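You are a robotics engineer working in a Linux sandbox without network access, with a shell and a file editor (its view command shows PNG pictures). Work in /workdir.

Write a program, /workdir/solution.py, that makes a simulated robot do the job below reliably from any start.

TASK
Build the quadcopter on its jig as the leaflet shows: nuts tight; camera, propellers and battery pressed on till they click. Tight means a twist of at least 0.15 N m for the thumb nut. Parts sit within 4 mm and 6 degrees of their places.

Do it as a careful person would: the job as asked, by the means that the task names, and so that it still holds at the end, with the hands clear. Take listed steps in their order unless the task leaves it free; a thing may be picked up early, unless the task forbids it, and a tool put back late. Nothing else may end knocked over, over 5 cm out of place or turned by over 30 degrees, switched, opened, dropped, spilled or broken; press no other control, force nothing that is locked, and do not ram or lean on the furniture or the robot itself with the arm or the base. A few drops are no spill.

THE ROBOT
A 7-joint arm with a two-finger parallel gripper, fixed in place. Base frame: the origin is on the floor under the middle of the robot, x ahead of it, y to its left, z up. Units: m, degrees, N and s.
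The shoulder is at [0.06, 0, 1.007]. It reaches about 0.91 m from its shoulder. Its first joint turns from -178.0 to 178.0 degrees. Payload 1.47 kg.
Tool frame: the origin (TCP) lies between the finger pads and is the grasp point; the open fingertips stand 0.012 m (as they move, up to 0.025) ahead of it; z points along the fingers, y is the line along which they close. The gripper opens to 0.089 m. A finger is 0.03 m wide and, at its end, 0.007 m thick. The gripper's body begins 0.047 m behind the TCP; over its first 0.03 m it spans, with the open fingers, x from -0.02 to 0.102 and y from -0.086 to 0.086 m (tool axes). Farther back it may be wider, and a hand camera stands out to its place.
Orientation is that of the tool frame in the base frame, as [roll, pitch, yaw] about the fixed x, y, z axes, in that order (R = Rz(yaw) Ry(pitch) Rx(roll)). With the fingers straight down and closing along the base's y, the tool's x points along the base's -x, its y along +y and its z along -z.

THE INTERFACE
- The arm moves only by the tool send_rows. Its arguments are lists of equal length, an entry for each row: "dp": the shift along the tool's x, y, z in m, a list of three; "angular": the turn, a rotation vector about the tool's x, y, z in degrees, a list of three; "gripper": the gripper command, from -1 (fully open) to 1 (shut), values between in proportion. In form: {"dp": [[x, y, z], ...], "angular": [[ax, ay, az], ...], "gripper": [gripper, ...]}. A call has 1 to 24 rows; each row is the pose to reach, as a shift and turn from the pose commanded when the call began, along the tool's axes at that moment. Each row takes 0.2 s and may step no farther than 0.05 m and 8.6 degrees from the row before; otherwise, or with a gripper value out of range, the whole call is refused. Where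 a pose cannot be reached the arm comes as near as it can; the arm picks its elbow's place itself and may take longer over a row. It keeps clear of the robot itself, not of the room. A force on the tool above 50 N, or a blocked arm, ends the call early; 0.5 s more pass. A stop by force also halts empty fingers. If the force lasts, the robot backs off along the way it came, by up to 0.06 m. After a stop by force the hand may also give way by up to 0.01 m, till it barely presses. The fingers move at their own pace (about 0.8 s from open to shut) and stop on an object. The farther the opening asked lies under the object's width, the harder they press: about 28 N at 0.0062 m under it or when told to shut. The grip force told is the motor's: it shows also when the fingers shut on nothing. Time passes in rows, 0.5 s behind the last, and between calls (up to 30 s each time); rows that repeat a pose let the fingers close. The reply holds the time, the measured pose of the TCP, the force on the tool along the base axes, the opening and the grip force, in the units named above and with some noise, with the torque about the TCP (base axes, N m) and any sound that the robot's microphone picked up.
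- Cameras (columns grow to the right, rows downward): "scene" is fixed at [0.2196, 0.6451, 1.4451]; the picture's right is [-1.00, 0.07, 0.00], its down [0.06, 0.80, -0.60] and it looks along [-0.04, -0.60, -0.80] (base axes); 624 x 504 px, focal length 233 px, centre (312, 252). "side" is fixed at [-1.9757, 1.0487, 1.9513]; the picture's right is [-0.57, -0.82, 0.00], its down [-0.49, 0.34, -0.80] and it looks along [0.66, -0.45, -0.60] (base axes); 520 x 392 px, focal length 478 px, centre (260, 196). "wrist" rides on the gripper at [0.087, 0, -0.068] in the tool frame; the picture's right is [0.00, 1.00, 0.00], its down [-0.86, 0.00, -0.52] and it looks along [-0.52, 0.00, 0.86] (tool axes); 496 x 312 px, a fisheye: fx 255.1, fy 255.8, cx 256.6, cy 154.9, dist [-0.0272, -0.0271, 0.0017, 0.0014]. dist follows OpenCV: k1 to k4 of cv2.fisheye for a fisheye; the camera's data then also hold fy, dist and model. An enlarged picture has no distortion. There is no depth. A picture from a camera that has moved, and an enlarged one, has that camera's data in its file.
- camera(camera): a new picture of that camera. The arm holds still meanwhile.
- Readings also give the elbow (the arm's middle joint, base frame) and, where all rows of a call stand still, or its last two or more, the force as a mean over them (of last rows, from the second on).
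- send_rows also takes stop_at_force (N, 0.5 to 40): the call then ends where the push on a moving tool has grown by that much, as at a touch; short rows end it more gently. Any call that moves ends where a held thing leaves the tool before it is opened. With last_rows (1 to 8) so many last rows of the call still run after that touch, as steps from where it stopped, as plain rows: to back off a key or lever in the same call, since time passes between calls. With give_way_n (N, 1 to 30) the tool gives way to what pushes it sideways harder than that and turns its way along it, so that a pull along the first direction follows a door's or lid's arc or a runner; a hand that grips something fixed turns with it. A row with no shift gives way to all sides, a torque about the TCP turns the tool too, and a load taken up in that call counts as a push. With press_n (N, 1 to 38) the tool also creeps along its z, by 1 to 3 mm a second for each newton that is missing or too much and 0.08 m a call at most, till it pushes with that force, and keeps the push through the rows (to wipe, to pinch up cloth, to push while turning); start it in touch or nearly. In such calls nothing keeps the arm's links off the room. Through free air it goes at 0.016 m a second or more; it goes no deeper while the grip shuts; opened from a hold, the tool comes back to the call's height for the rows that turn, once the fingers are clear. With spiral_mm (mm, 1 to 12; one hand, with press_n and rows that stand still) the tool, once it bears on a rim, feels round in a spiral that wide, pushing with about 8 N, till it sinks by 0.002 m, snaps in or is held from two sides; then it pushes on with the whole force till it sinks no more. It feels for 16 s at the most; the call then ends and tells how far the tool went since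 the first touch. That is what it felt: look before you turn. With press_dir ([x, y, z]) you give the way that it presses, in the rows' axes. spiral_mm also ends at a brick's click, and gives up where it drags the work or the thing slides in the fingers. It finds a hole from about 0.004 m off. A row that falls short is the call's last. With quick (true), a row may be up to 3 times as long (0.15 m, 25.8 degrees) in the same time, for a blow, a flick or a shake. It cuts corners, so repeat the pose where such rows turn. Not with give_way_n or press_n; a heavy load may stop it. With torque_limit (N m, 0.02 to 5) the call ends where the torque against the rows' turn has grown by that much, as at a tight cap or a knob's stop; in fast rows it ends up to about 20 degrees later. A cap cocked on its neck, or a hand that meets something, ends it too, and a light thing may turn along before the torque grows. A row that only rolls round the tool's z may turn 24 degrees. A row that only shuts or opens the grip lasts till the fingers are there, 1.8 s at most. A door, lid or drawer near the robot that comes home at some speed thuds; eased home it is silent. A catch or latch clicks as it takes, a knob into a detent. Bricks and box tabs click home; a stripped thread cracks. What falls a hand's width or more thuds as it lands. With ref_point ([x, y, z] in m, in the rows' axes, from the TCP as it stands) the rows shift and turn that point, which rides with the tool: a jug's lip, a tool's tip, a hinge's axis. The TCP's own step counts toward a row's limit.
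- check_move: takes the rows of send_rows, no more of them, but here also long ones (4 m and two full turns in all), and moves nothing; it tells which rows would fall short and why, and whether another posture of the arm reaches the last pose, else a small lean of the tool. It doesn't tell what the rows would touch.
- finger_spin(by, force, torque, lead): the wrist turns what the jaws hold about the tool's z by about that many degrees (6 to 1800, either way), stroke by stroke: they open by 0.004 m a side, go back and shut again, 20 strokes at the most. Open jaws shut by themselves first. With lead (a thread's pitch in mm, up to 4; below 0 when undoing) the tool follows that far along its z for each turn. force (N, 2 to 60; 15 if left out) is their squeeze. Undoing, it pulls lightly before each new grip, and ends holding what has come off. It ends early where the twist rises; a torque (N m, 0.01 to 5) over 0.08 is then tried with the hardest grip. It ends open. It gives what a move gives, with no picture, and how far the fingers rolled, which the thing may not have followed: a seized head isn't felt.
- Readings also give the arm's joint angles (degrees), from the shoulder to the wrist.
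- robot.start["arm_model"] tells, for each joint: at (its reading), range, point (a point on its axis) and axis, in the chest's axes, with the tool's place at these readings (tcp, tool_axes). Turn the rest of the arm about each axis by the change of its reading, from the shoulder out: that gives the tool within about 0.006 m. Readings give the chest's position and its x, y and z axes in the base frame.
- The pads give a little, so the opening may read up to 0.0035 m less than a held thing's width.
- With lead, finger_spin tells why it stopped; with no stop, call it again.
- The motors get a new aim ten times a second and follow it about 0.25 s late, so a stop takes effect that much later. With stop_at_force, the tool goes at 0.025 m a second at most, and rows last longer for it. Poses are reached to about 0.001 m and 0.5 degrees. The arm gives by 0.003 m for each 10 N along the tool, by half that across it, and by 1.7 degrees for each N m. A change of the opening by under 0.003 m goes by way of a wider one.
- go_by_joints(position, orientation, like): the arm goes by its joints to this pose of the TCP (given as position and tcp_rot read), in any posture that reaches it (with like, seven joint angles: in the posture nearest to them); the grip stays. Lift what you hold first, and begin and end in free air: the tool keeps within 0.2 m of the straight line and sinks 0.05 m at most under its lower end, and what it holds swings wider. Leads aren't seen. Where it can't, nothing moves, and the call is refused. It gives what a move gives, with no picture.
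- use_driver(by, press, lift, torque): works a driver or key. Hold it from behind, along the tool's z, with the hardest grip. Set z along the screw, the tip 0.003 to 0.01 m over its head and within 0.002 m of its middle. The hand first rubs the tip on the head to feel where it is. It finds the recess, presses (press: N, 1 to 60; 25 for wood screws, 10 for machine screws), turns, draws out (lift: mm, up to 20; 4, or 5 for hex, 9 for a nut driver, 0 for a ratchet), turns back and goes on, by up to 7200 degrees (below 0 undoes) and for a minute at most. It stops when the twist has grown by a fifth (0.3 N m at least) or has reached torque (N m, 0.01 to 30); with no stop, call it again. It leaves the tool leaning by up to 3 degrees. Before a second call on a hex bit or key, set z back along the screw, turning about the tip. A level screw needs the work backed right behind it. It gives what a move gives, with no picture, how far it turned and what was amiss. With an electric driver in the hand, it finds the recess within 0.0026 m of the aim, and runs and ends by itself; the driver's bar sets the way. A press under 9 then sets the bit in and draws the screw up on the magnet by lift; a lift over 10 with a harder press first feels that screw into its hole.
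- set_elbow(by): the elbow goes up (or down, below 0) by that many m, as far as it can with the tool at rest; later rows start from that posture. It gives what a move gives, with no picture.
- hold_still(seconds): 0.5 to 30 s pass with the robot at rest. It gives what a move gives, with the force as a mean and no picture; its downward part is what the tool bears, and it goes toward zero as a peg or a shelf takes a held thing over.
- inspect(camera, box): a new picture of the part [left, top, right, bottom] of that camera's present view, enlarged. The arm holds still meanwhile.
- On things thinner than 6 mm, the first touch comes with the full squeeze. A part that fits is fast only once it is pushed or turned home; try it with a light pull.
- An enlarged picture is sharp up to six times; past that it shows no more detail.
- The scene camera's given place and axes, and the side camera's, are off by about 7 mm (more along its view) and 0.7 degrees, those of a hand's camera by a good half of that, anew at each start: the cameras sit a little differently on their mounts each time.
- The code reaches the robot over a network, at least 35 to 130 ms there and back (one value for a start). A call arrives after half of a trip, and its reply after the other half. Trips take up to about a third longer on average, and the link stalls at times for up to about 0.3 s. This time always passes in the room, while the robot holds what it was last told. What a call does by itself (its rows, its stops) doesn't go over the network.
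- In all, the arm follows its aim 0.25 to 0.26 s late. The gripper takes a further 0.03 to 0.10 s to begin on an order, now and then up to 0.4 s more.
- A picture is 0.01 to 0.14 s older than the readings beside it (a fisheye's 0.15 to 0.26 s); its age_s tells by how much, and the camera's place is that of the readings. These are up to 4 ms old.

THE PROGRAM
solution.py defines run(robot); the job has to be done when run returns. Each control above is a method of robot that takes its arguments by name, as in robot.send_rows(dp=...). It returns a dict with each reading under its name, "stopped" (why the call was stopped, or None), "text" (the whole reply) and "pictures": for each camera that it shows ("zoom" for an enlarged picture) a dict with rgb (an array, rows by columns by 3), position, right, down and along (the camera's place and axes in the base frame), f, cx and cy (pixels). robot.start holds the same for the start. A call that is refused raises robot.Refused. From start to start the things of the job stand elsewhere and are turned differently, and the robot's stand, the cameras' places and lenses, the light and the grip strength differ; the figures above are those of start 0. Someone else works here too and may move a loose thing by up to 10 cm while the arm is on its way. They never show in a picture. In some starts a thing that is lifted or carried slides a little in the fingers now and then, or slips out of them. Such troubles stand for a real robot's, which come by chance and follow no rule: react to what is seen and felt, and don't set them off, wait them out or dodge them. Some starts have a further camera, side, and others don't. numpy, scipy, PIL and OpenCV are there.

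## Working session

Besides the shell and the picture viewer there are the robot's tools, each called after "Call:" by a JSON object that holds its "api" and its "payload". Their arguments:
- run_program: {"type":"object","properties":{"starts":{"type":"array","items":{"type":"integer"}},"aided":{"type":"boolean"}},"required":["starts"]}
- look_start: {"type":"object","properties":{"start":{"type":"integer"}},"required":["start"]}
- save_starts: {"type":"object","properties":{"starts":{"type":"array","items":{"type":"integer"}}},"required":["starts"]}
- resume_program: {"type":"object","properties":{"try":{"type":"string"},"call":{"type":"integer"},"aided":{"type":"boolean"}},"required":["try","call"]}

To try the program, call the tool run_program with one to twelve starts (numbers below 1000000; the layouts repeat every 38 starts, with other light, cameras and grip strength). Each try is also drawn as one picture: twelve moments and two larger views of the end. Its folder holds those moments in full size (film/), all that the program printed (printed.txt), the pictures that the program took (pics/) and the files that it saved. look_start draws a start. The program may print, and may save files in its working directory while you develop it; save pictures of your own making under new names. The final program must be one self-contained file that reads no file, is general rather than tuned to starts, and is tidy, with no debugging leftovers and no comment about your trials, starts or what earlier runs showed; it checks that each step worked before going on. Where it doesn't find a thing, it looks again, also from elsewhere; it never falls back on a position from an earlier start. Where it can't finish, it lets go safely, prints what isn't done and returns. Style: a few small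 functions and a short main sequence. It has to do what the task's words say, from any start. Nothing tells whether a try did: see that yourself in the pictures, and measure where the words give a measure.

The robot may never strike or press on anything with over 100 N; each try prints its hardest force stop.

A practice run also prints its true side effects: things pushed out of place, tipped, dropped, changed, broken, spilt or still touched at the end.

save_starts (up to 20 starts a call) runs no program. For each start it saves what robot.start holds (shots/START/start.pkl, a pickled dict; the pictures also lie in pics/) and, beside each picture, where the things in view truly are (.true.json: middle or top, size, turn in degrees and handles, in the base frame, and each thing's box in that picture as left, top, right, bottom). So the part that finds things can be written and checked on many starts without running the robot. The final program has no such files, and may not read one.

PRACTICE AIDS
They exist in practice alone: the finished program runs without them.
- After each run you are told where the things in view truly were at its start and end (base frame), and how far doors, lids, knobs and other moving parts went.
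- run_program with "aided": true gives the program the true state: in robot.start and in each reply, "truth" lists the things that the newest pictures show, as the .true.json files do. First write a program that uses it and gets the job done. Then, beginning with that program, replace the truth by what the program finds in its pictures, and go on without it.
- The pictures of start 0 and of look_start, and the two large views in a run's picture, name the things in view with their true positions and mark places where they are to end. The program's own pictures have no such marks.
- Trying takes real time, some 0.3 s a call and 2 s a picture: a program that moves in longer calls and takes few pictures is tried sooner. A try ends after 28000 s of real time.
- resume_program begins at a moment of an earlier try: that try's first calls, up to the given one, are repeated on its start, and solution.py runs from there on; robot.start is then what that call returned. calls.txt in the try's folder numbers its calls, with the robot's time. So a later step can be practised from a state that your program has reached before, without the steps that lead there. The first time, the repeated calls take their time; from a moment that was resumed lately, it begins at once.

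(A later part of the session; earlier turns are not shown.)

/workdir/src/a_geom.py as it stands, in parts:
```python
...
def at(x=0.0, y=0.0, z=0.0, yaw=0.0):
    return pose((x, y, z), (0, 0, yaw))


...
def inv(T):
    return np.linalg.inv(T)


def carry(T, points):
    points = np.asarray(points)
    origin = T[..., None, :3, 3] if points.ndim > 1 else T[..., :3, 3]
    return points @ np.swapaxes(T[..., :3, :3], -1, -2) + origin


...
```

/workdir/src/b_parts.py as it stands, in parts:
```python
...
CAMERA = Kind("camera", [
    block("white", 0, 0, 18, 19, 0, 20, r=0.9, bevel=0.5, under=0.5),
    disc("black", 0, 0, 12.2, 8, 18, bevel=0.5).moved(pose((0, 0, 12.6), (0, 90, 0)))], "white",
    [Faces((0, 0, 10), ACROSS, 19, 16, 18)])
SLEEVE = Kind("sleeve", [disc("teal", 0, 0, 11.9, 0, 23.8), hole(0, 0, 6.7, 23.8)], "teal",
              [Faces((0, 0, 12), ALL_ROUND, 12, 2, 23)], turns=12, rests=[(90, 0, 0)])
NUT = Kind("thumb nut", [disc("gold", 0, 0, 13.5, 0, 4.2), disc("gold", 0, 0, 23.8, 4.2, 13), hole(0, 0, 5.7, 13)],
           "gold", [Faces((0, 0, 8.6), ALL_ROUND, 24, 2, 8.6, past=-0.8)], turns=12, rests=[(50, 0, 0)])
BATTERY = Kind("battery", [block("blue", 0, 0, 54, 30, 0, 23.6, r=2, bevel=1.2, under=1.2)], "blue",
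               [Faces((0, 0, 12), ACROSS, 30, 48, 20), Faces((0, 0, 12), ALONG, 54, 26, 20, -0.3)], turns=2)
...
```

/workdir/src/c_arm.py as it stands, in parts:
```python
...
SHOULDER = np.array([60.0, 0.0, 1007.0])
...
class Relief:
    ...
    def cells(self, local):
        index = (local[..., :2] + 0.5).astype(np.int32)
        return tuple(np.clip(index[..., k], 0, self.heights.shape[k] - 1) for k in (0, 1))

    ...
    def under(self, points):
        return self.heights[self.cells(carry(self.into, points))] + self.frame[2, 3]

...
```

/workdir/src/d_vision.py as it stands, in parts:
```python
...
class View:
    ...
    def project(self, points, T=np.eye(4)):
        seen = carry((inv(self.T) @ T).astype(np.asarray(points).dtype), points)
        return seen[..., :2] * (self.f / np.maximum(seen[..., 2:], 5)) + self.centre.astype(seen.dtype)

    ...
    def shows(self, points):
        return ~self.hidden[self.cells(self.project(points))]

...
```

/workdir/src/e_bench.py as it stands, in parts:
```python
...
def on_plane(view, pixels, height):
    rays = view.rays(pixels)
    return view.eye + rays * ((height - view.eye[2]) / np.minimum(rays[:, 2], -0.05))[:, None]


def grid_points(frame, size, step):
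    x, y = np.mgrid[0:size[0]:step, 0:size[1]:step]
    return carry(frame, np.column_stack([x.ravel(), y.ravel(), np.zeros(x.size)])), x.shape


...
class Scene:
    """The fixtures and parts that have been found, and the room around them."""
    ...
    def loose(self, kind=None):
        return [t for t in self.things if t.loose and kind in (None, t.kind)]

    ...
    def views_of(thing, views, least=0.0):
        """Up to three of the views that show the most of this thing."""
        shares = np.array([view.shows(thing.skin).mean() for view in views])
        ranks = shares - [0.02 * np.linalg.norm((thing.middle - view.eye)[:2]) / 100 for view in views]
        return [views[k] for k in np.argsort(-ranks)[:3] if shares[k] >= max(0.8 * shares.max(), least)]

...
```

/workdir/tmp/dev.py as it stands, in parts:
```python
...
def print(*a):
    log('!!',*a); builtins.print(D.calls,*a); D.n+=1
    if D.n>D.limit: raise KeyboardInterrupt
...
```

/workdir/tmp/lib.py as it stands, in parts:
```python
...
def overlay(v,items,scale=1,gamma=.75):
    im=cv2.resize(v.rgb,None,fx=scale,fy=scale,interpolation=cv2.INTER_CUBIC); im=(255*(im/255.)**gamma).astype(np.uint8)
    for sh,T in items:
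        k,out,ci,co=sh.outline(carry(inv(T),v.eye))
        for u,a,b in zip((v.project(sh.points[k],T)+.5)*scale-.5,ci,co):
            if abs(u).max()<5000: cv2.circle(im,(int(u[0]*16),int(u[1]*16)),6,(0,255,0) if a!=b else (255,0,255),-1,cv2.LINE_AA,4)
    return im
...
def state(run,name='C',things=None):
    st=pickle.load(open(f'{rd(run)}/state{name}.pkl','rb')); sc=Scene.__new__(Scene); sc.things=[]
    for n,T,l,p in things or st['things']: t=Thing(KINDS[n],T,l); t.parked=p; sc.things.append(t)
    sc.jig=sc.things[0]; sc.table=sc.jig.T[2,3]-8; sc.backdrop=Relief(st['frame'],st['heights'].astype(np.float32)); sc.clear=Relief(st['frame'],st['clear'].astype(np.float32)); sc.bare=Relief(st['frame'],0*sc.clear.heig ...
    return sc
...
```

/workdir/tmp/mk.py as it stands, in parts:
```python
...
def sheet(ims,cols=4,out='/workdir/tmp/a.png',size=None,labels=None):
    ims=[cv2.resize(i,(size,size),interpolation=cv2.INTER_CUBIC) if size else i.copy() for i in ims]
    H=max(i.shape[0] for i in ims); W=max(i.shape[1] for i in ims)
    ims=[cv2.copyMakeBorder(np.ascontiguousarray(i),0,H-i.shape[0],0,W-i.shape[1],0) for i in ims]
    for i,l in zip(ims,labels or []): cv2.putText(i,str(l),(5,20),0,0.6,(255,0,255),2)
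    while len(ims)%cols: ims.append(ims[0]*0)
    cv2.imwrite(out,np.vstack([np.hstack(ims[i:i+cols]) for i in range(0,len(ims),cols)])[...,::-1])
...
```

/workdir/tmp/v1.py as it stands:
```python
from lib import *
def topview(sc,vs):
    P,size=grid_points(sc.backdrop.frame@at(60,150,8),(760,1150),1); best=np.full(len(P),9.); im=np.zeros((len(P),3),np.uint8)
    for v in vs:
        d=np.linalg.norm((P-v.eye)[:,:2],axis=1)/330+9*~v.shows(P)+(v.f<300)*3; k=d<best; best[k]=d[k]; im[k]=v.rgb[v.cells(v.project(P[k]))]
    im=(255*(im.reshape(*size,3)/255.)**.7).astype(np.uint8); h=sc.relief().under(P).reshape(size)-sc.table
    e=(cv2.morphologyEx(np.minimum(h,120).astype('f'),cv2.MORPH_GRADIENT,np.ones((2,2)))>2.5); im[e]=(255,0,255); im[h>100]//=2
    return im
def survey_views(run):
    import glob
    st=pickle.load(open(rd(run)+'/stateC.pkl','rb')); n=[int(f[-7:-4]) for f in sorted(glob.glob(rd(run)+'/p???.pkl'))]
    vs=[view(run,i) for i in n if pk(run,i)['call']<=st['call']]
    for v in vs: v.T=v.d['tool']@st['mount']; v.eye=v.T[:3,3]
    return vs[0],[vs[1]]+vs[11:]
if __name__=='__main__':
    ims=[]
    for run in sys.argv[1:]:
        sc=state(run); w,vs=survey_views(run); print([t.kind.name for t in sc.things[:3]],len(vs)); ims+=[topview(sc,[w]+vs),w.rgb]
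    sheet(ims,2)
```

Call:
{"api": "run_program", "payload": {"starts": [0,1,2,3,4,5,6,7,8,9], "aided": true}}

```text
start 0: the program ran to its end; ended at 91 s after 59 calls; force stops 0; side effects: none; picture: runs/014_start0/film.png
truly, at the start (base frame, m): bottom plate middle [0.621, 0.249, 0.779], turned -45.0 degrees; red motor arm middle [0.331, 0.684, 0.758], turned -147.0 degrees; yellow motor arm middle [0.399, 0.577, 0.757], turned 122.0 degrees; yellow motor arm middle [0.073, 0.479, 0.764], turned 81.0 degrees; red motor arm middle [0.282, 0.272, 0.756], turned -110.0 degrees; spacer sleeve middle [0.447, 0.225, 0.76], turned 67.0 degrees; spacer sleeve middle [0.766, 0.074, 0.752], turned -107.0 degrees; clamp plate middle [0.682, 0.188, 0.766], turned -45.0 degrees; speed controller board middle [0.534, 0.165, 0.756], turned -45.0 degrees; flight controller board middle [0.581, 0.11, 0.756], turned -45.0 degrees; top plate middle [0.738, 0.132, 0.759], turned -45.0 degrees; red propeller middle [0.321, 0.235, 0.746], turned -10.0 degrees; yellow propeller middle [0.412, 0.635, 0.746], turned -125.0 degrees; yellow propeller middle [0.261, 0.579, 0.75], turned -46.0 degrees; red propeller middle [0.072, 0.448, 0.744], turned 142.0 degrees; thumb nut middle [0.403, 0.34, 0.754], turned 148.0 degrees
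truly, at the end (base frame, m): bottom plate middle [0.621, 0.249, 0.779], turned -45.0 degrees; red motor arm middle [0.331, 0.684, 0.758], turned -147.0 degrees; yellow motor arm middle [0.399, 0.577, 0.757], turned 122.0 degrees; yellow motor arm middle [0.073, 0.479, 0.764], turned 81.0 degrees; red motor arm middle [0.282, 0.272, 0.756], turned -110.0 degrees; clamp plate middle [0.682, 0.188, 0.766], turned -45.0 degrees; speed controller board middle [0.534, 0.165, 0.756], turned -45.0 degrees; flight controller board middle [0.581, 0.11, 0.756], turned -45.0 degrees; top plate middle [0.738, 0.132, 0.759], turned -45.0 degrees; red propeller middle [0.321, 0.235, 0.746], turned -10.0 degrees; yellow propeller middle [0.412, 0.635, 0.746], turned -125.0 degrees; yellow propeller middle [0.261, 0.579, 0.75], turned -46.0 degrees; red propeller middle [0.072, 0.448, 0.744], turned 142.0 degrees; thumb nut middle [0.403, 0.34, 0.754], turned 148.0 degrees; nose camera middle [0.787, 0.27, 0.75], turned -144.0 degrees; flight battery middle [0.708, 0.029, 0.758], turned -140.0 degrees
missing []

start 1: the program ran to its end; ended at 91 s after 59 calls; force stops 0; side effects: none; picture: runs/014_start1/film.png
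truly, at the start (base frame, m): bottom plate middle [0.613, 0.29, 0.779], turned -46.0 degrees; red motor arm middle [0.355, 0.476, 0.762], turned 114.0 degrees; yellow motor arm middle [0.374, 0.57, 0.761], turned -60.0 degrees; yellow motor arm middle [0.249, 0.384, 0.752], turned -9.0 degrees; red motor arm middle [0.326, 0.672, 0.759], turned 23.0 degrees; spacer sleeve middle [0.363, 0.257, 0.752], turned 117.0 degrees; spacer sleeve middle [0.285, 0.309, 0.752], turned -104.0 degrees; clamp plate middle [0.532, 0.421, 0.755], turned 40.0 degrees; speed controller board middle [0.525, 0.207, 0.756], turned -46.0 degrees; flight controller board middle [0.571, 0.151, 0.756], turned -46.0 degrees; top plate middle [0.729, 0.171, 0.759], turned -46.0 degrees; red propeller middle [0.121, 0.635, 0.746], turned 141.0 degrees; yellow propeller middle [0.464, 0.45, 0.753], turned 140.0 degrees; yellow propeller middle [0.399, 0.452, 0.752], turned -38.0 degrees; red propeller middle [0.002, 0.506, 0.744], turned 136.0 degrees; thumb nut middle [0.351, 0.362, 0.754], turned -102.0 degrees
truly, at the end (base frame, m): bottom plate middle [0.613, 0.29, 0.779], turned -46.0 degrees; red motor arm middle [0.355, 0.476, 0.762], turned 114.0 degrees; yellow motor arm middle [0.374, 0.57, 0.761], turned -60.0 degrees; yellow motor arm middle [0.249, 0.384, 0.752], turned -9.0 degrees; red motor arm middle [0.326, 0.672, 0.759], turned 23.0 degrees; clamp plate middle [0.532, 0.421, 0.755], turned 40.0 degrees; speed controller board middle [0.525, 0.207, 0.756], turned -46.0 degrees; flight controller board middle [0.571, 0.151, 0.756], turned -46.0 degrees; top plate middle [0.729, 0.171, 0.759], turned -46.0 degrees; red propeller middle [0.121, 0.635, 0.746], turned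 141.0 degrees; yellow propeller middle [0.464, 0.45, 0.753], turned 140.0 degrees; yellow propeller middle [0.399, 0.452, 0.752], turned -38.0 degrees; red propeller middle [0.002, 0.506, 0.744], turned 136.0 degrees; thumb nut middle [0.351, 0.362, 0.754], turned -102.0 degrees; thumb nut middle [0.326, 0.233, 0.746], turned -169.0 degrees; nose camera middle [0.507, 0.334, 0.758], turned -158.0 degrees
missing []

start 2: the program ran to its end; ended at 88 s after 58 calls; force stops 0; side effects: none; picture: runs/014_start2/film.png
truly, at the start (base frame, m): bottom plate middle [0.625, 0.362, 0.768], turned 50.0 degrees; red motor arm middle [0.237, 0.667, 0.76], turned -146.0 degrees; yellow motor arm middle [0.299, 0.576, 0.761], turned 140.0 degrees; yellow motor arm middle [0.329, 0.213, 0.755], turned -27.0 degrees; red motor arm middle [0.168, 0.506, 0.766], turned 173.0 degrees; spacer sleeve middle [0.231, 0.289, 0.752], turned 40.0 degrees; spacer sleeve middle [0.627, 0.124, 0.758], turned 12.0 degrees; clamp plate middle [0.673, 0.246, 0.761], turned 139.0 degrees; speed controller board middle [0.532, 0.171, 0.756], turned -45.0 degrees; flight controller board middle [0.578, 0.115, 0.756], turned -45.0 degrees; top plate middle [0.736, 0.136, 0.759], turned -45.0 degrees; red propeller middle [0.447, 0.491, 0.746], turned -166.0 degrees; yellow propeller middle [0.336, 0.356, 0.746], turned 19.0 degrees; yellow propeller middle [0.157, 0.482, 0.751], turned 40.0 degrees; red propeller middle [0.344, 0.703, 0.744], turned -52.0 degrees; thumb nut middle [0.465, 0.275, 0.754], turned 57.0 degrees
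truly, at the end (base frame, m): bottom plate middle [0.625, 0.362, 0.768], turned 50.0 degrees; red motor arm middle [0.237, 0.667, 0.76], turned -146.0 degrees; yellow motor arm middle [0.299, 0.576, 0.761], turned 140.0 degrees; yellow motor arm middle [0.329, 0.213, 0.755], turned -27.0 degrees; red motor arm middle [0.168, 0.506, 0.766], turned 173.0 degrees; spacer sleeve middle [0.231, 0.289, 0.752], turned 40.0 degrees; spacer sleeve middle [0.627, 0.124, 0.758], turned 12.0 degrees; clamp plate middle [0.673, 0.246, 0.761], turned 139.0 degrees; speed controller board middle [0.532, 0.171, 0.756], turned -45.0 degrees; flight controller board middle [0.578, 0.115, 0.756], turned -45.0 degrees; top plate middle [0.736, 0.136, 0.759], turned -45.0 degrees; red propeller middle [0.447, 0.491, 0.746], turned -166.0 degrees; yellow propeller middle [0.336, 0.356, 0.746], turned 19.0 degrees; yellow propeller middle [0.157, 0.482, 0.751], turned 40.0 degrees; red propeller middle [0.344, 0.703, 0.744], turned -52.0 degrees; thumb nut middle [0.465, 0.275, 0.754], turned 57.0 degrees
missing []

start 3: the program ran to its end; ended at 94 s after 63 calls; force stops 0; side effects: none; picture: runs/014_start3/film.png
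truly, at the start (base frame, m): bottom plate middle [0.534, 0.281, 0.776], turned 147.0 degrees; red motor arm middle [0.189, 0.249, 0.755], turned 149.0 degrees; yellow motor arm middle [0.3, 0.455, 0.766], turned -164.0 degrees; yellow motor arm middle [0.233, 0.689, 0.758], turned 169.0 degrees; red motor arm middle [0.184, 0.484, 0.761], turned -120.0 degrees; spacer sleeve middle [0.578, 0.059, 0.758], turned -6.0 degrees; spacer sleeve middle [0.598, 0.197, 0.758], turned -82.0 degrees; clamp plate middle [0.709, 0.247, 0.751], turned 47.0 degrees; speed controller board middle [0.464, 0.165, 0.756], turned -45.0 degrees; flight controller board middle [0.51, 0.11, 0.756], turned -45.0 degrees; top plate middle [0.668, 0.132, 0.759], turned -45.0 degrees; red propeller middle [0.478, 0.453, 0.744], turned 143.0 degrees; yellow propeller middle [0.227, 0.665, 0.748], turned -36.0 degrees; yellow propeller middle [0.102, 0.593, 0.75], turned -105.0 degrees; red propeller middle [0.274, 0.43, 0.751], turned -66.0 degrees; thumb nut middle [0.342, 0.144, 0.746], turned 39.0 degrees
truly, at the end (base frame, m): bottom plate middle [0.534, 0.281, 0.776], turned 147.0 degrees; red motor arm middle [0.189, 0.249, 0.755], turned 149.0 degrees; yellow motor arm middle [0.3, 0.455, 0.766], turned -164.0 degrees; yellow motor arm middle [0.233, 0.689, 0.758], turned 169.0 degrees; red motor arm middle [0.184, 0.484, 0.761], turned -120.0 degrees; spacer sleeve middle [0.578, 0.059, 0.758], turned -6.0 degrees; spacer sleeve middle [0.598, 0.197, 0.758], turned -82.0 degrees; clamp plate middle [0.709, 0.247, 0.751], turned 47.0 degrees; speed controller board middle [0.464, 0.165, 0.756], turned -45.0 degrees; flight controller board middle [0.51, 0.11, 0.756], turned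 -45.0 degrees; top plate middle [0.668, 0.132, 0.759], turned -45.0 degrees; red propeller middle [0.478, 0.453, 0.744], turned 143.0 degrees; yellow propeller middle [0.227, 0.665, 0.748], turned -36.0 degrees; yellow propeller middle [0.102, 0.593, 0.75], turned -105.0 degrees; red propeller middle [0.274, 0.43, 0.751], turned -66.0 degrees; thumb nut middle [0.342, 0.144, 0.746], turned 39.0 degrees
missing []

start 4: the program ran to its end; ended at 95 s after 63 calls; force stops 0; side effects: none; picture: runs/014_start4/film.png
truly, at the start (base frame, m): bottom plate middle [0.603, -0.261, 0.769], turned 4.0 degrees; red motor arm middle [0.275, 0.172, 0.758], turned 96.0 degrees; yellow motor arm middle [0.46, -0.033, 0.763], turned -83.0 degrees; yellow motor arm middle [0.452, 0.196, 0.761], turned -47.0 degrees; red motor arm middle [0.565, 0.059, 0.76], turned -83.0 degrees; spacer sleeve middle [0.538, -0.328, 0.758], turned -173.0 degrees; spacer sleeve middle [0.272, -0.099, 0.752], turned 112.0 degrees; clamp plate middle [0.598, -0.414, 0.76], turned 101.0 degrees; speed controller board middle [0.402, -0.312, 0.756], turned -91.0 degrees; flight controller board middle [0.395, -0.384, 0.756], turned -91.0 degrees; top plate middle [0.521, -0.481, 0.759], turned -91.0 degrees; red propeller middle [0.315, -0.16, 0.744], turned -101.0 degrees; yellow propeller middle [0.692, 0.177, 0.744], turned 67.0 degrees; yellow propeller middle [0.42, -0.217, 0.752], turned -43.0 degrees; red propeller middle [0.524, 0.203, 0.75], turned -85.0 degrees; thumb nut middle [0.419, -0.521, 0.752], turned -109.0 degrees
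truly, at the end (base frame, m): bottom plate middle [0.603, -0.261, 0.769], turned 4.0 degrees; red motor arm middle [0.275, 0.172, 0.758], turned 96.0 degrees; yellow motor arm middle [0.46, -0.033, 0.763], turned -83.0 degrees; yellow motor arm middle [0.452, 0.196, 0.761], turned -47.0 degrees; red motor arm middle [0.565, 0.059, 0.76], turned -83.0 degrees; spacer sleeve middle [0.538, -0.328, 0.758], turned -173.0 degrees; spacer sleeve middle [0.272, -0.099, 0.752], turned 112.0 degrees; clamp plate middle [0.598, -0.414, 0.76], turned 101.0 degrees; speed controller board middle [0.402, -0.312, 0.756], turned -91.0 degrees; flight controller board middle [0.395, -0.384, 0.756], turned -91.0 degrees; top plate middle [0.521, -0.481, 0.759], turned -91.0 degrees; red propeller middle [0.315, -0.16, 0.744], turned -101.0 degrees; yellow propeller middle [0.692, 0.177, 0.744], turned 67.0 degrees; yellow propeller middle [0.42, -0.217, 0.752], turned -43.0 degrees; red propeller middle [0.524, 0.203, 0.75], turned -85.0 degrees; thumb nut middle [0.419, -0.521, 0.752], turned -109.0 degrees
missing []

start 5: the program ran to its end; ended at 93 s after 63 calls; force stops 0; side effects: none; picture: runs/014_start5/film.png
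truly, at the start (base frame, m): bottom plate middle [0.636, 0.341, 0.769], turned 58.0 degrees; red motor arm middle [0.224, 0.336, 0.761], turned -111.0 degrees; yellow motor arm middle [0.461, 0.477, 0.755], turned 165.0 degrees; yellow motor arm middle [0.359, 0.535, 0.762], turned -110.0 degrees; red motor arm middle [0.582, 0.208, 0.763], turned 169.0 degrees; spacer sleeve middle [0.362, 0.217, 0.752], turned -140.0 degrees; spacer sleeve middle [0.427, 0.139, 0.752], turned 108.0 degrees; clamp plate middle [0.739, 0.101, 0.766], turned -17.0 degrees; speed controller board middle [0.605, 0.094, 0.756], turned -45.0 degrees; flight controller board middle [0.651, 0.039, 0.756], turned -45.0 degrees; top plate middle [0.809, 0.061, 0.759], turned -45.0 degrees; red propeller middle [0.48, 0.368, 0.749], turned 146.0 degrees; yellow propeller middle [0.218, 0.515, 0.746], turned 52.0 degrees; yellow propeller middle [0.546, 0.448, 0.744], turned 47.0 degrees; red propeller middle [0.321, 0.519, 0.753], turned -40.0 degrees; thumb nut middle [0.612, -0.091, 0.746], turned -103.0 degrees
truly, at the end (base frame, m): bottom plate middle [0.636, 0.341, 0.769], turned 58.0 degrees; red motor arm middle [0.224, 0.336, 0.761], turned -111.0 degrees; yellow motor arm middle [0.461, 0.477, 0.755], turned 165.0 degrees; yellow motor arm middle [0.359, 0.535, 0.762], turned -110.0 degrees; red motor arm middle [0.582, 0.208, 0.763], turned 169.0 degrees; spacer sleeve middle [0.362, 0.217, 0.752], turned -140.0 degrees; spacer sleeve middle [0.427, 0.139, 0.752], turned 108.0 degrees; clamp plate middle [0.739, 0.101, 0.766], turned -17.0 degrees; speed controller board middle [0.605, 0.094, 0.756], turned -45.0 degrees; flight controller board middle [0.651, 0.039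, 0.756], turned -45.0 degrees; top plate middle [0.809, 0.061, 0.759], turned -45.0 degrees; red propeller middle [0.48, 0.368, 0.749], turned 146.0 degrees; yellow propeller middle [0.218, 0.515, 0.746], turned 52.0 degrees; yellow propeller middle [0.546, 0.448, 0.744], turned 47.0 degrees; red propeller middle [0.321, 0.519, 0.753], turned -40.0 degrees; thumb nut middle [0.612, -0.091, 0.746], turned -103.0 degrees
missing []

start 6: the program ran to its end; ended at 91 s after 63 calls; force stops 0; side effects: none; picture: runs/014_start6/film.png
truly, at the start (base frame, m): bottom plate middle [0.673, 0.242, 0.776], turned 126.0 degrees; red motor arm middle [0.432, 0.527, 0.76], turned 117.0 degrees; yellow motor arm middle [0.388, 0.657, 0.755], turned -178.0 degrees; yellow motor arm middle [0.134, 0.556, 0.762], turned -58.0 degrees; red motor arm middle [0.322, 0.265, 0.755], turned 96.0 degrees; spacer sleeve middle [0.543, 0.24, 0.746], turned -135.0 degrees; spacer sleeve middle [0.456, 0.245, 0.76], turned 152.0 degrees; clamp plate middle [0.592, 0.402, 0.751], turned -112.0 degrees; speed controller board middle [0.534, 0.165, 0.756], turned -45.0 degrees; flight controller board middle [0.581, 0.11, 0.756], turned -45.0 degrees; top plate middle [0.738, 0.132, 0.759], turned -45.0 degrees; red propeller middle [0.257, 0.728, 0.744], turned -142.0 degrees; yellow propeller middle [0.186, 0.381, 0.75], turned 56.0 degrees; yellow propeller middle [0.41, 0.382, 0.752], turned 84.0 degrees; red propeller middle [0.086, 0.436, 0.744], turned -70.0 degrees; thumb nut middle [0.496, 0.028, 0.746], turned 49.0 degrees
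truly, at the end (base frame, m): bottom plate middle [0.673, 0.242, 0.776], turned 126.0 degrees; red motor arm middle [0.432, 0.527, 0.76], turned 117.0 degrees; yellow motor arm middle [0.388, 0.657, 0.755], turned -178.0 degrees; yellow motor arm middle [0.134, 0.556, 0.762], turned -58.0 degrees; red motor arm middle [0.322, 0.265, 0.755], turned 96.0 degrees; spacer sleeve middle [0.543, 0.24, 0.746], turned -135.0 degrees; spacer sleeve middle [0.456, 0.245, 0.76], turned 152.0 degrees; clamp plate middle [0.592, 0.402, 0.751], turned -112.0 degrees; speed controller board middle [0.534, 0.165, 0.756], turned -45.0 degrees; flight controller board middle [0.581, 0.11, 0.756], turned -45.0 degrees; top plate middle [0.738, 0.132, 0.759], turned -45.0 degrees; red propeller middle [0.257, 0.728, 0.744], turned -142.0 degrees; yellow propeller middle [0.186, 0.381, 0.75], turned 56.0 degrees; yellow propeller middle [0.41, 0.382, 0.752], turned 84.0 degrees; red propeller middle [0.086, 0.436, 0.744], turned -70.0 degrees; thumb nut middle [0.496, 0.028, 0.746], turned 49.0 degrees
missing []

start 7: the program ran to its end; ended at 90 s after 60 calls; force stops 0; side effects: none; picture: runs/014_start7/film.png
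truly, at the start (base frame, m): bottom plate middle [0.621, 0.249, 0.779], turned -45.0 degrees; red motor arm middle [0.396, 0.533, 0.761], turned -84.0 degrees; yellow motor arm middle [0.183, 0.339, 0.755], turned 132.0 degrees; yellow motor arm middle [0.153, 0.603, 0.759], turned -70.0 degrees; red motor arm middle [0.582, 0.364, 0.755], turned 134.0 degrees; spacer sleeve middle [0.282, 0.282, 0.752], turned 20.0 degrees; spacer sleeve middle [0.472, 0.015, 0.752], turned -110.0 degrees; clamp plate middle [0.682, 0.188, 0.766], turned -45.0 degrees; speed controller board middle [0.534, 0.165, 0.756], turned -45.0 degrees; flight controller board middle [0.581, 0.11, 0.756], turned -45.0 degrees; top plate middle [0.738, 0.132, 0.759], turned -45.0 degrees; red propeller middle [0.127, 0.455, 0.75], turned 34.0 degrees; yellow propeller middle [0.359, 0.719, 0.744], turned -69.0 degrees; yellow propeller middle [0.355, 0.278, 0.747], turned -119.0 degrees; red propeller middle [0.286, 0.569, 0.75], turned 16.0 degrees; thumb nut middle [0.816, 0.343, 0.746], turned -49.0 degrees
truly, at the end (base frame, m): bottom plate middle [0.621, 0.249, 0.779], turned -45.0 degrees; red motor arm middle [0.396, 0.533, 0.761], turned -84.0 degrees; yellow motor arm middle [0.183, 0.339, 0.755], turned 132.0 degrees; yellow motor arm middle [0.153, 0.603, 0.759], turned -70.0 degrees; red motor arm middle [0.582, 0.364, 0.755], turned 134.0 degrees; spacer sleeve middle [0.472, 0.015, 0.752], turned -110.0 degrees; clamp plate middle [0.682, 0.188, 0.766], turned -45.0 degrees; speed controller board middle [0.534, 0.165, 0.756], turned -45.0 degrees; flight controller board middle [0.581, 0.11, 0.756], turned -45.0 degrees; top plate middle [0.738, 0.132, 0.759], turned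 -45.0 degrees; red propeller middle [0.127, 0.455, 0.75], turned 34.0 degrees; yellow propeller middle [0.359, 0.719, 0.744], turned -69.0 degrees; yellow propeller middle [0.355, 0.278, 0.747], turned -119.0 degrees; red propeller middle [0.286, 0.569, 0.75], turned 16.0 degrees; thumb nut middle [0.816, 0.343, 0.746], turned -49.0 degrees; thumb nut middle [0.479, 0.057, 0.75], turned 42.0 degrees
missing []

start 8: the program ran to its end; ended at 98 s after 61 calls; force stops 0; side effects: none; picture: runs/014_start8/film.png
truly, at the start (base frame, m): bottom plate middle [0.433, 0.471, 0.769], turned 33.0 degrees; red motor arm middle [0.036, 0.645, 0.755], turned -122.0 degrees; yellow motor arm middle [0.25, 0.288, 0.755], turned -46.0 degrees; yellow motor arm middle [0.228, 0.612, 0.761], turned 5.0 degrees; red motor arm middle [0.095, 0.544, 0.768], turned 71.0 degrees; spacer sleeve middle [0.612, 0.051, 0.752], turned -129.0 degrees; spacer sleeve middle [0.353, 0.083, 0.752], turned 26.0 degrees; clamp plate middle [0.597, 0.303, 0.76], turned 128.0 degrees; speed controller board middle [0.428, 0.2, 0.756], turned -45.0 degrees; flight controller board middle [0.474, 0.145, 0.756], turned -45.0 degrees; top plate middle [0.632, 0.167, 0.759], turned -45.0 degrees; red propeller middle [0.306, 0.414, 0.752], turned 126.0 degrees; yellow propeller middle [0.163, 0.662, 0.75], turned 66.0 degrees; yellow propeller middle [-0.021, 0.487, 0.745], turned 108.0 degrees; red propeller middle [0.344, 0.55, 0.746], turned -118.0 degrees; thumb nut middle [0.304, 0.184, 0.746], turned 147.0 degrees
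truly, at the end (base frame, m): bottom plate middle [0.433, 0.471, 0.769], turned 33.0 degrees; red motor arm middle [0.036, 0.645, 0.755], turned -122.0 degrees; yellow motor arm middle [0.25, 0.288, 0.755], turned -46.0 degrees; yellow motor arm middle [0.228, 0.612, 0.761], turned 5.0 degrees; red motor arm middle [0.095, 0.544, 0.768], turned 71.0 degrees; spacer sleeve middle [0.612, 0.051, 0.752], turned -129.0 degrees; spacer sleeve middle [0.353, 0.083, 0.752], turned 26.0 degrees; clamp plate middle [0.597, 0.303, 0.76], turned 128.0 degrees; speed controller board middle [0.428, 0.2, 0.756], turned -45.0 degrees; flight controller board middle [0.474, 0.145, 0.756], turned -45.0 degrees; top plate middle [0.632, 0.167, 0.759], turned -45.0 degrees; red propeller middle [0.306, 0.414, 0.752], turned 126.0 degrees; yellow propeller middle [0.163, 0.662, 0.75], turned 66.0 degrees; yellow propeller middle [-0.021, 0.487, 0.745], turned 108.0 degrees; red propeller middle [0.344, 0.55, 0.746], turned -118.0 degrees; thumb nut middle [0.304, 0.184, 0.746], turned 147.0 degrees
missing []

start 9: the program ran to its end; ended at 94 s after 61 calls; force stops 0; side effects: none; picture: runs/014_start9/film.png
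truly, at the start (base frame, m): bottom plate middle [0.65, 0.223, 0.779], turned -41.0 degrees; red motor arm middle [0.315, 0.692, 0.76], turned -42.0 degrees; yellow motor arm middle [0.367, 0.502, 0.761], turned 179.0 degrees; yellow motor arm middle [0.29, 0.322, 0.759], turned -91.0 degrees; red motor arm middle [0.097, 0.463, 0.766], turned -79.0 degrees; spacer sleeve middle [0.225, 0.29, 0.752], turned -41.0 degrees; spacer sleeve middle [0.366, 0.153, 0.752], turned 5.0 degrees; clamp plate middle [0.686, -0.045, 0.754], turned 149.0 degrees; speed controller board middle [0.545, 0.141, 0.756], turned -50.0 degrees; flight controller board middle [0.587, 0.081, 0.756], turned -50.0 degrees; top plate middle [0.746, 0.09, 0.759], turned -50.0 degrees; red propeller middle [0.417, 0.225, 0.752], turned 34.0 degrees; yellow propeller middle [0.223, 0.563, 0.751], turned 136.0 degrees; yellow propeller middle [0.285, 0.726, 0.745], turned 119.0 degrees; red propeller middle [0.235, 0.646, 0.75], turned 95.0 degrees; thumb nut middle [0.597, 0.314, 0.751], turned 51.0 degrees
truly, at the end (base frame, m): bottom plate middle [0.65, 0.223, 0.779], turned -41.0 degrees; red motor arm middle [0.315, 0.692, 0.76], turned -42.0 degrees; yellow motor arm middle [0.367, 0.502, 0.761], turned 179.0 degrees; yellow motor arm middle [0.29, 0.322, 0.759], turned -91.0 degrees; red motor arm middle [0.097, 0.463, 0.766], turned -79.0 degrees; spacer sleeve middle [0.225, 0.29, 0.752], turned -41.0 degrees; spacer sleeve middle [0.366, 0.153, 0.752], turned 5.0 degrees; clamp plate middle [0.686, -0.045, 0.754], turned 149.0 degrees; speed controller board middle [0.545, 0.141, 0.756], turned -50.0 degrees; flight controller board middle [0.587, 0.081, 0.756], turned -50.0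 degrees; top plate middle [0.746, 0.09, 0.759], turned -50.0 degrees; red propeller middle [0.417, 0.225, 0.752], turned 34.0 degrees; yellow propeller middle [0.223, 0.563, 0.751], turned 136.0 degrees; yellow propeller middle [0.285, 0.726, 0.745], turned 119.0 degrees; red propeller middle [0.235, 0.646, 0.75], turned 95.0 degrees; thumb nut middle [0.597, 0.314, 0.751], turned 51.0 degrees
missing []
```

```bash
cd /workdir; for s in 0 1 2 3 4 5 6 7 8 9; do echo -n "$s: "; tmp/lg 014_start$s | grep -E 'found|END' | sed -E 's/.*found (\w)\w* ?(\w?)\w* ?(\w?)\w* ?fit([0-9.]*) at.*\] t([0-9]+) (TRUE.*)?$/\1\2\3 \4/; s/.*END/END/' | awk '{ if ($1=="END" || $2<0.84) printf "%s; ", $0}'; echo; done; for s in 0 1 2 3 4 5 6 7 8 9; do grep -E "found" runs/014_start$s/out.txt | grep -E "arm|nut|sleeve|camera|batt" | grep -E "\] t([3-9][0-9]|1[0-9][0-9]) " | cut -c24-100 | sed "s/^/$s /"; done
```

```text
0: yma 0.79; END real 165 cpu 27; 
1: tn 0.81; tn 0.83; END real 172 cpu 28; 
2: END real 165 cpu 29; 
3: END real 180 cpu 28; 
4: END real 168 cpu 28; 
5: yma 0.80; yma 0.83; END real 181 cpu 29; 
6: END real 184 cpu 31; 
7: END real 163 cpu 26; 
8: END real 184 cpu 29; 
9: yma 0.82; yp 0.79; END real 174 cpu 29; 
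1 yellow motor arm fit0.92 at[ 113. -140.    3.] t98 TRUE d[0.5 0.2 0.9] t98
4 battery fit0.97 at[179. 400.  16.] t30 
6 sleeve fit0.99 at[  6. 118.  -3.] t96 TRUE d[ 1.2 -0.6  0.9] t90
6 yellow motor arm fit0.84 at[  73. -394.   14.] t30 TRUE d[ 0.3 -0.1 -0.5] t30
6 thumb nut fit0.88 at[-353.  269.    1.] t34 
7 camera fit0.91 at[188. 283.   4.] t39 
7 thumb nut fit1.00 at[181. 203.   2.] t44 
```

```bash
cd /workdir/tmp; sed -i 's/^    return vs\[0\],\[vs\[1\]\]+vs\[11:\]/    return [v for v in vs if v.f<330],[vs[1]]+[v for v in vs[11:] if v.f>=330]/; s/topview(sc,\[w\]+vs),w.rgb/topview(sc,w+vs)/' v1.py; cat > v3.py <<'E'
from v1 import *
ims=[]
for run in sys.argv[1:]:
    sc=state(run); w,vs=survey_views(run)
    for k in (NUT,CAMERA,BATTERY,SLEEVE):
        for t in sc.loose(k):
            v=Scene.views_of(t,vs)[0]; u=v.project(t.middle); r=int(max(t.shape.radius*1.2,26)*v.f/np.linalg.norm(t.middle-v.eye))
            im=overlay(v,[(t.shape,t.T)],2); im=cv2.getRectSubPix(im,(4*r,4*r),(float(2*u[0]),float(2*u[1]))); im=cv2.resize(im,(110,110),interpolation=cv2.INTER_AREA)
            cv2.putText(im,run.split('start')[1],(2,12),0,.45,(255,0,255),1); ims.append(im)
sheet(ims,12)
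E
python v3.py 014_start{0,1,2,3,4,5,6,7,8,9}
```

```text
(no output)
```

View /workdir/tmp/a.png

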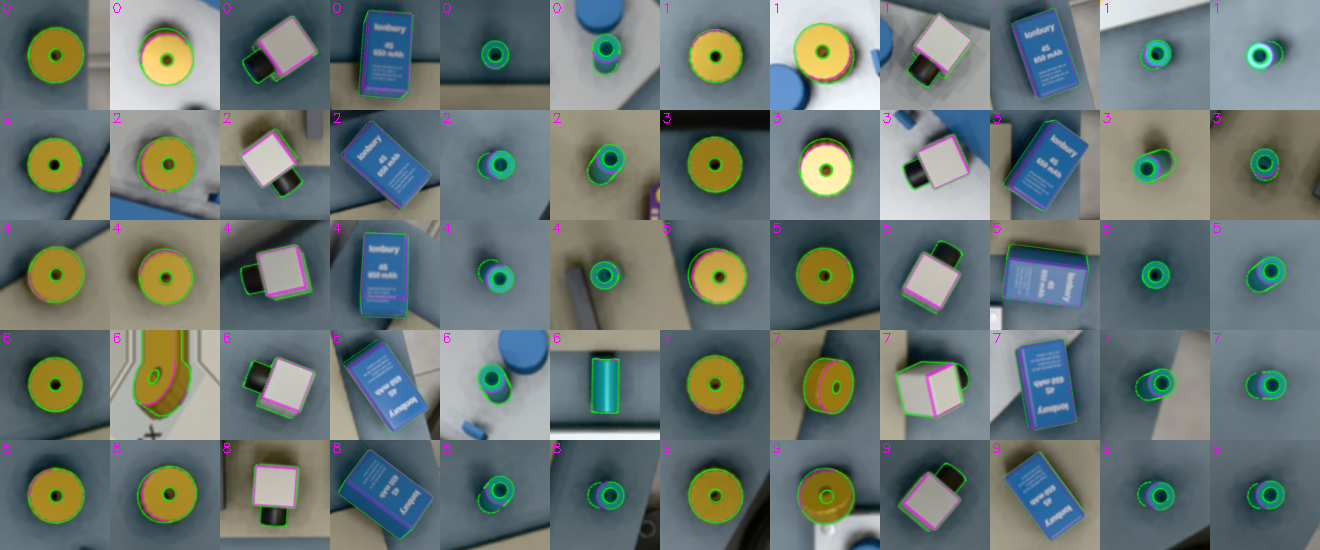

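```bash
cd /workdir/tmp; python v1.py 014_start6 014_start9; python -c "
import cv2; im=cv2.imread('a.png'); cv2.imwrite('a.png',cv2.resize(im,None,fx=.8,fy=.8,interpolation=cv2.INTER_AREA))"
```

```text
['jig', 'arm card', 'plate card'] 16
['jig', 'arm card', 'plate card'] 15
```

View /workdir/tmp/a.png

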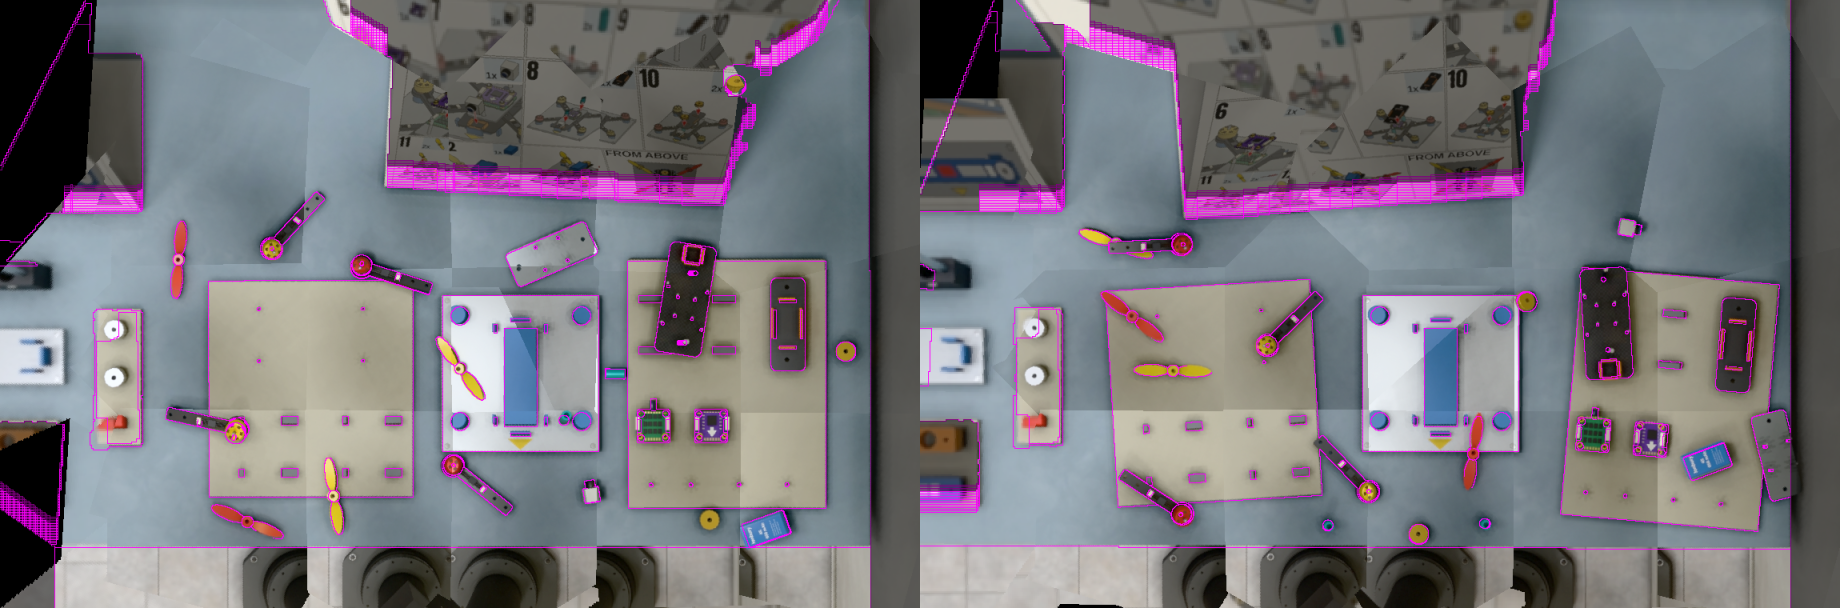

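```bash
cd /workdir/tmp; cat > v4.py <<'E'
from v1 import *
ims=[]
for run in sys.argv[1:]:
    sc=state(run); w,vs=survey_views(run)
    P,size=grid_points(sc.jig.T@at(200,250,-748),(700,500),2); best=np.full(len(P),9.); im=np.zeros((len(P),3),np.uint8)
    for v in w+vs:
        d=-carry(inv(sc.jig.T),v.eye)[0]/300+19*~v.shows(P)+(v.f<300)*1+19*(carry(inv(sc.jig.T),on_plane(v,v.project(P),740))[:,0]<226); k=d<best; best[k]=d[k]; im[k]=v.rgb[v.cells(v.project(P[k]))]
    im=(255*(im.reshape(*size,3)/255.)**.7).astype(np.uint8)
    for y in (400,450,500,550,600): im[::6,(y-250)//2]=(255,0,0)
    h=sc.backdrop.under(carry(sc.jig.T,np.array([(100,y,0) for y in range(380,520)])))-sc.table
    print(run,'edge',380+np.argmax(h>1000),'shoulder',carry(inv(sc.jig.T),SHOULDER).round()); ims.append(im)
sheet(ims,5)
E
python v4.py 014_start{0,1,2,3,4,5,6,7,8,9}
```

```text
014_start0 edge 438 shoulder [518. -51. 259.]
014_start1 edge 440 shoulder [518.  -2. 259.]
014_start2 edge 440 shoulder [517. -52. 259.]
014_start3 edge 440 shoulder [467.  -3. 259.]
014_start4 edge 440 shoulder [ 400. -144.  259.]
014_start5 edge 440 shoulder [ 517. -154.  259.]
014_start6 edge 438 shoulder [517. -52. 259.]
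014_start7 edge 438 shoulder [517. -54. 259.]
014_start8 edge 440 shoulder [468.  47. 259.]
014_start9 edge 438 shoulder [517. -54. 259.]
```

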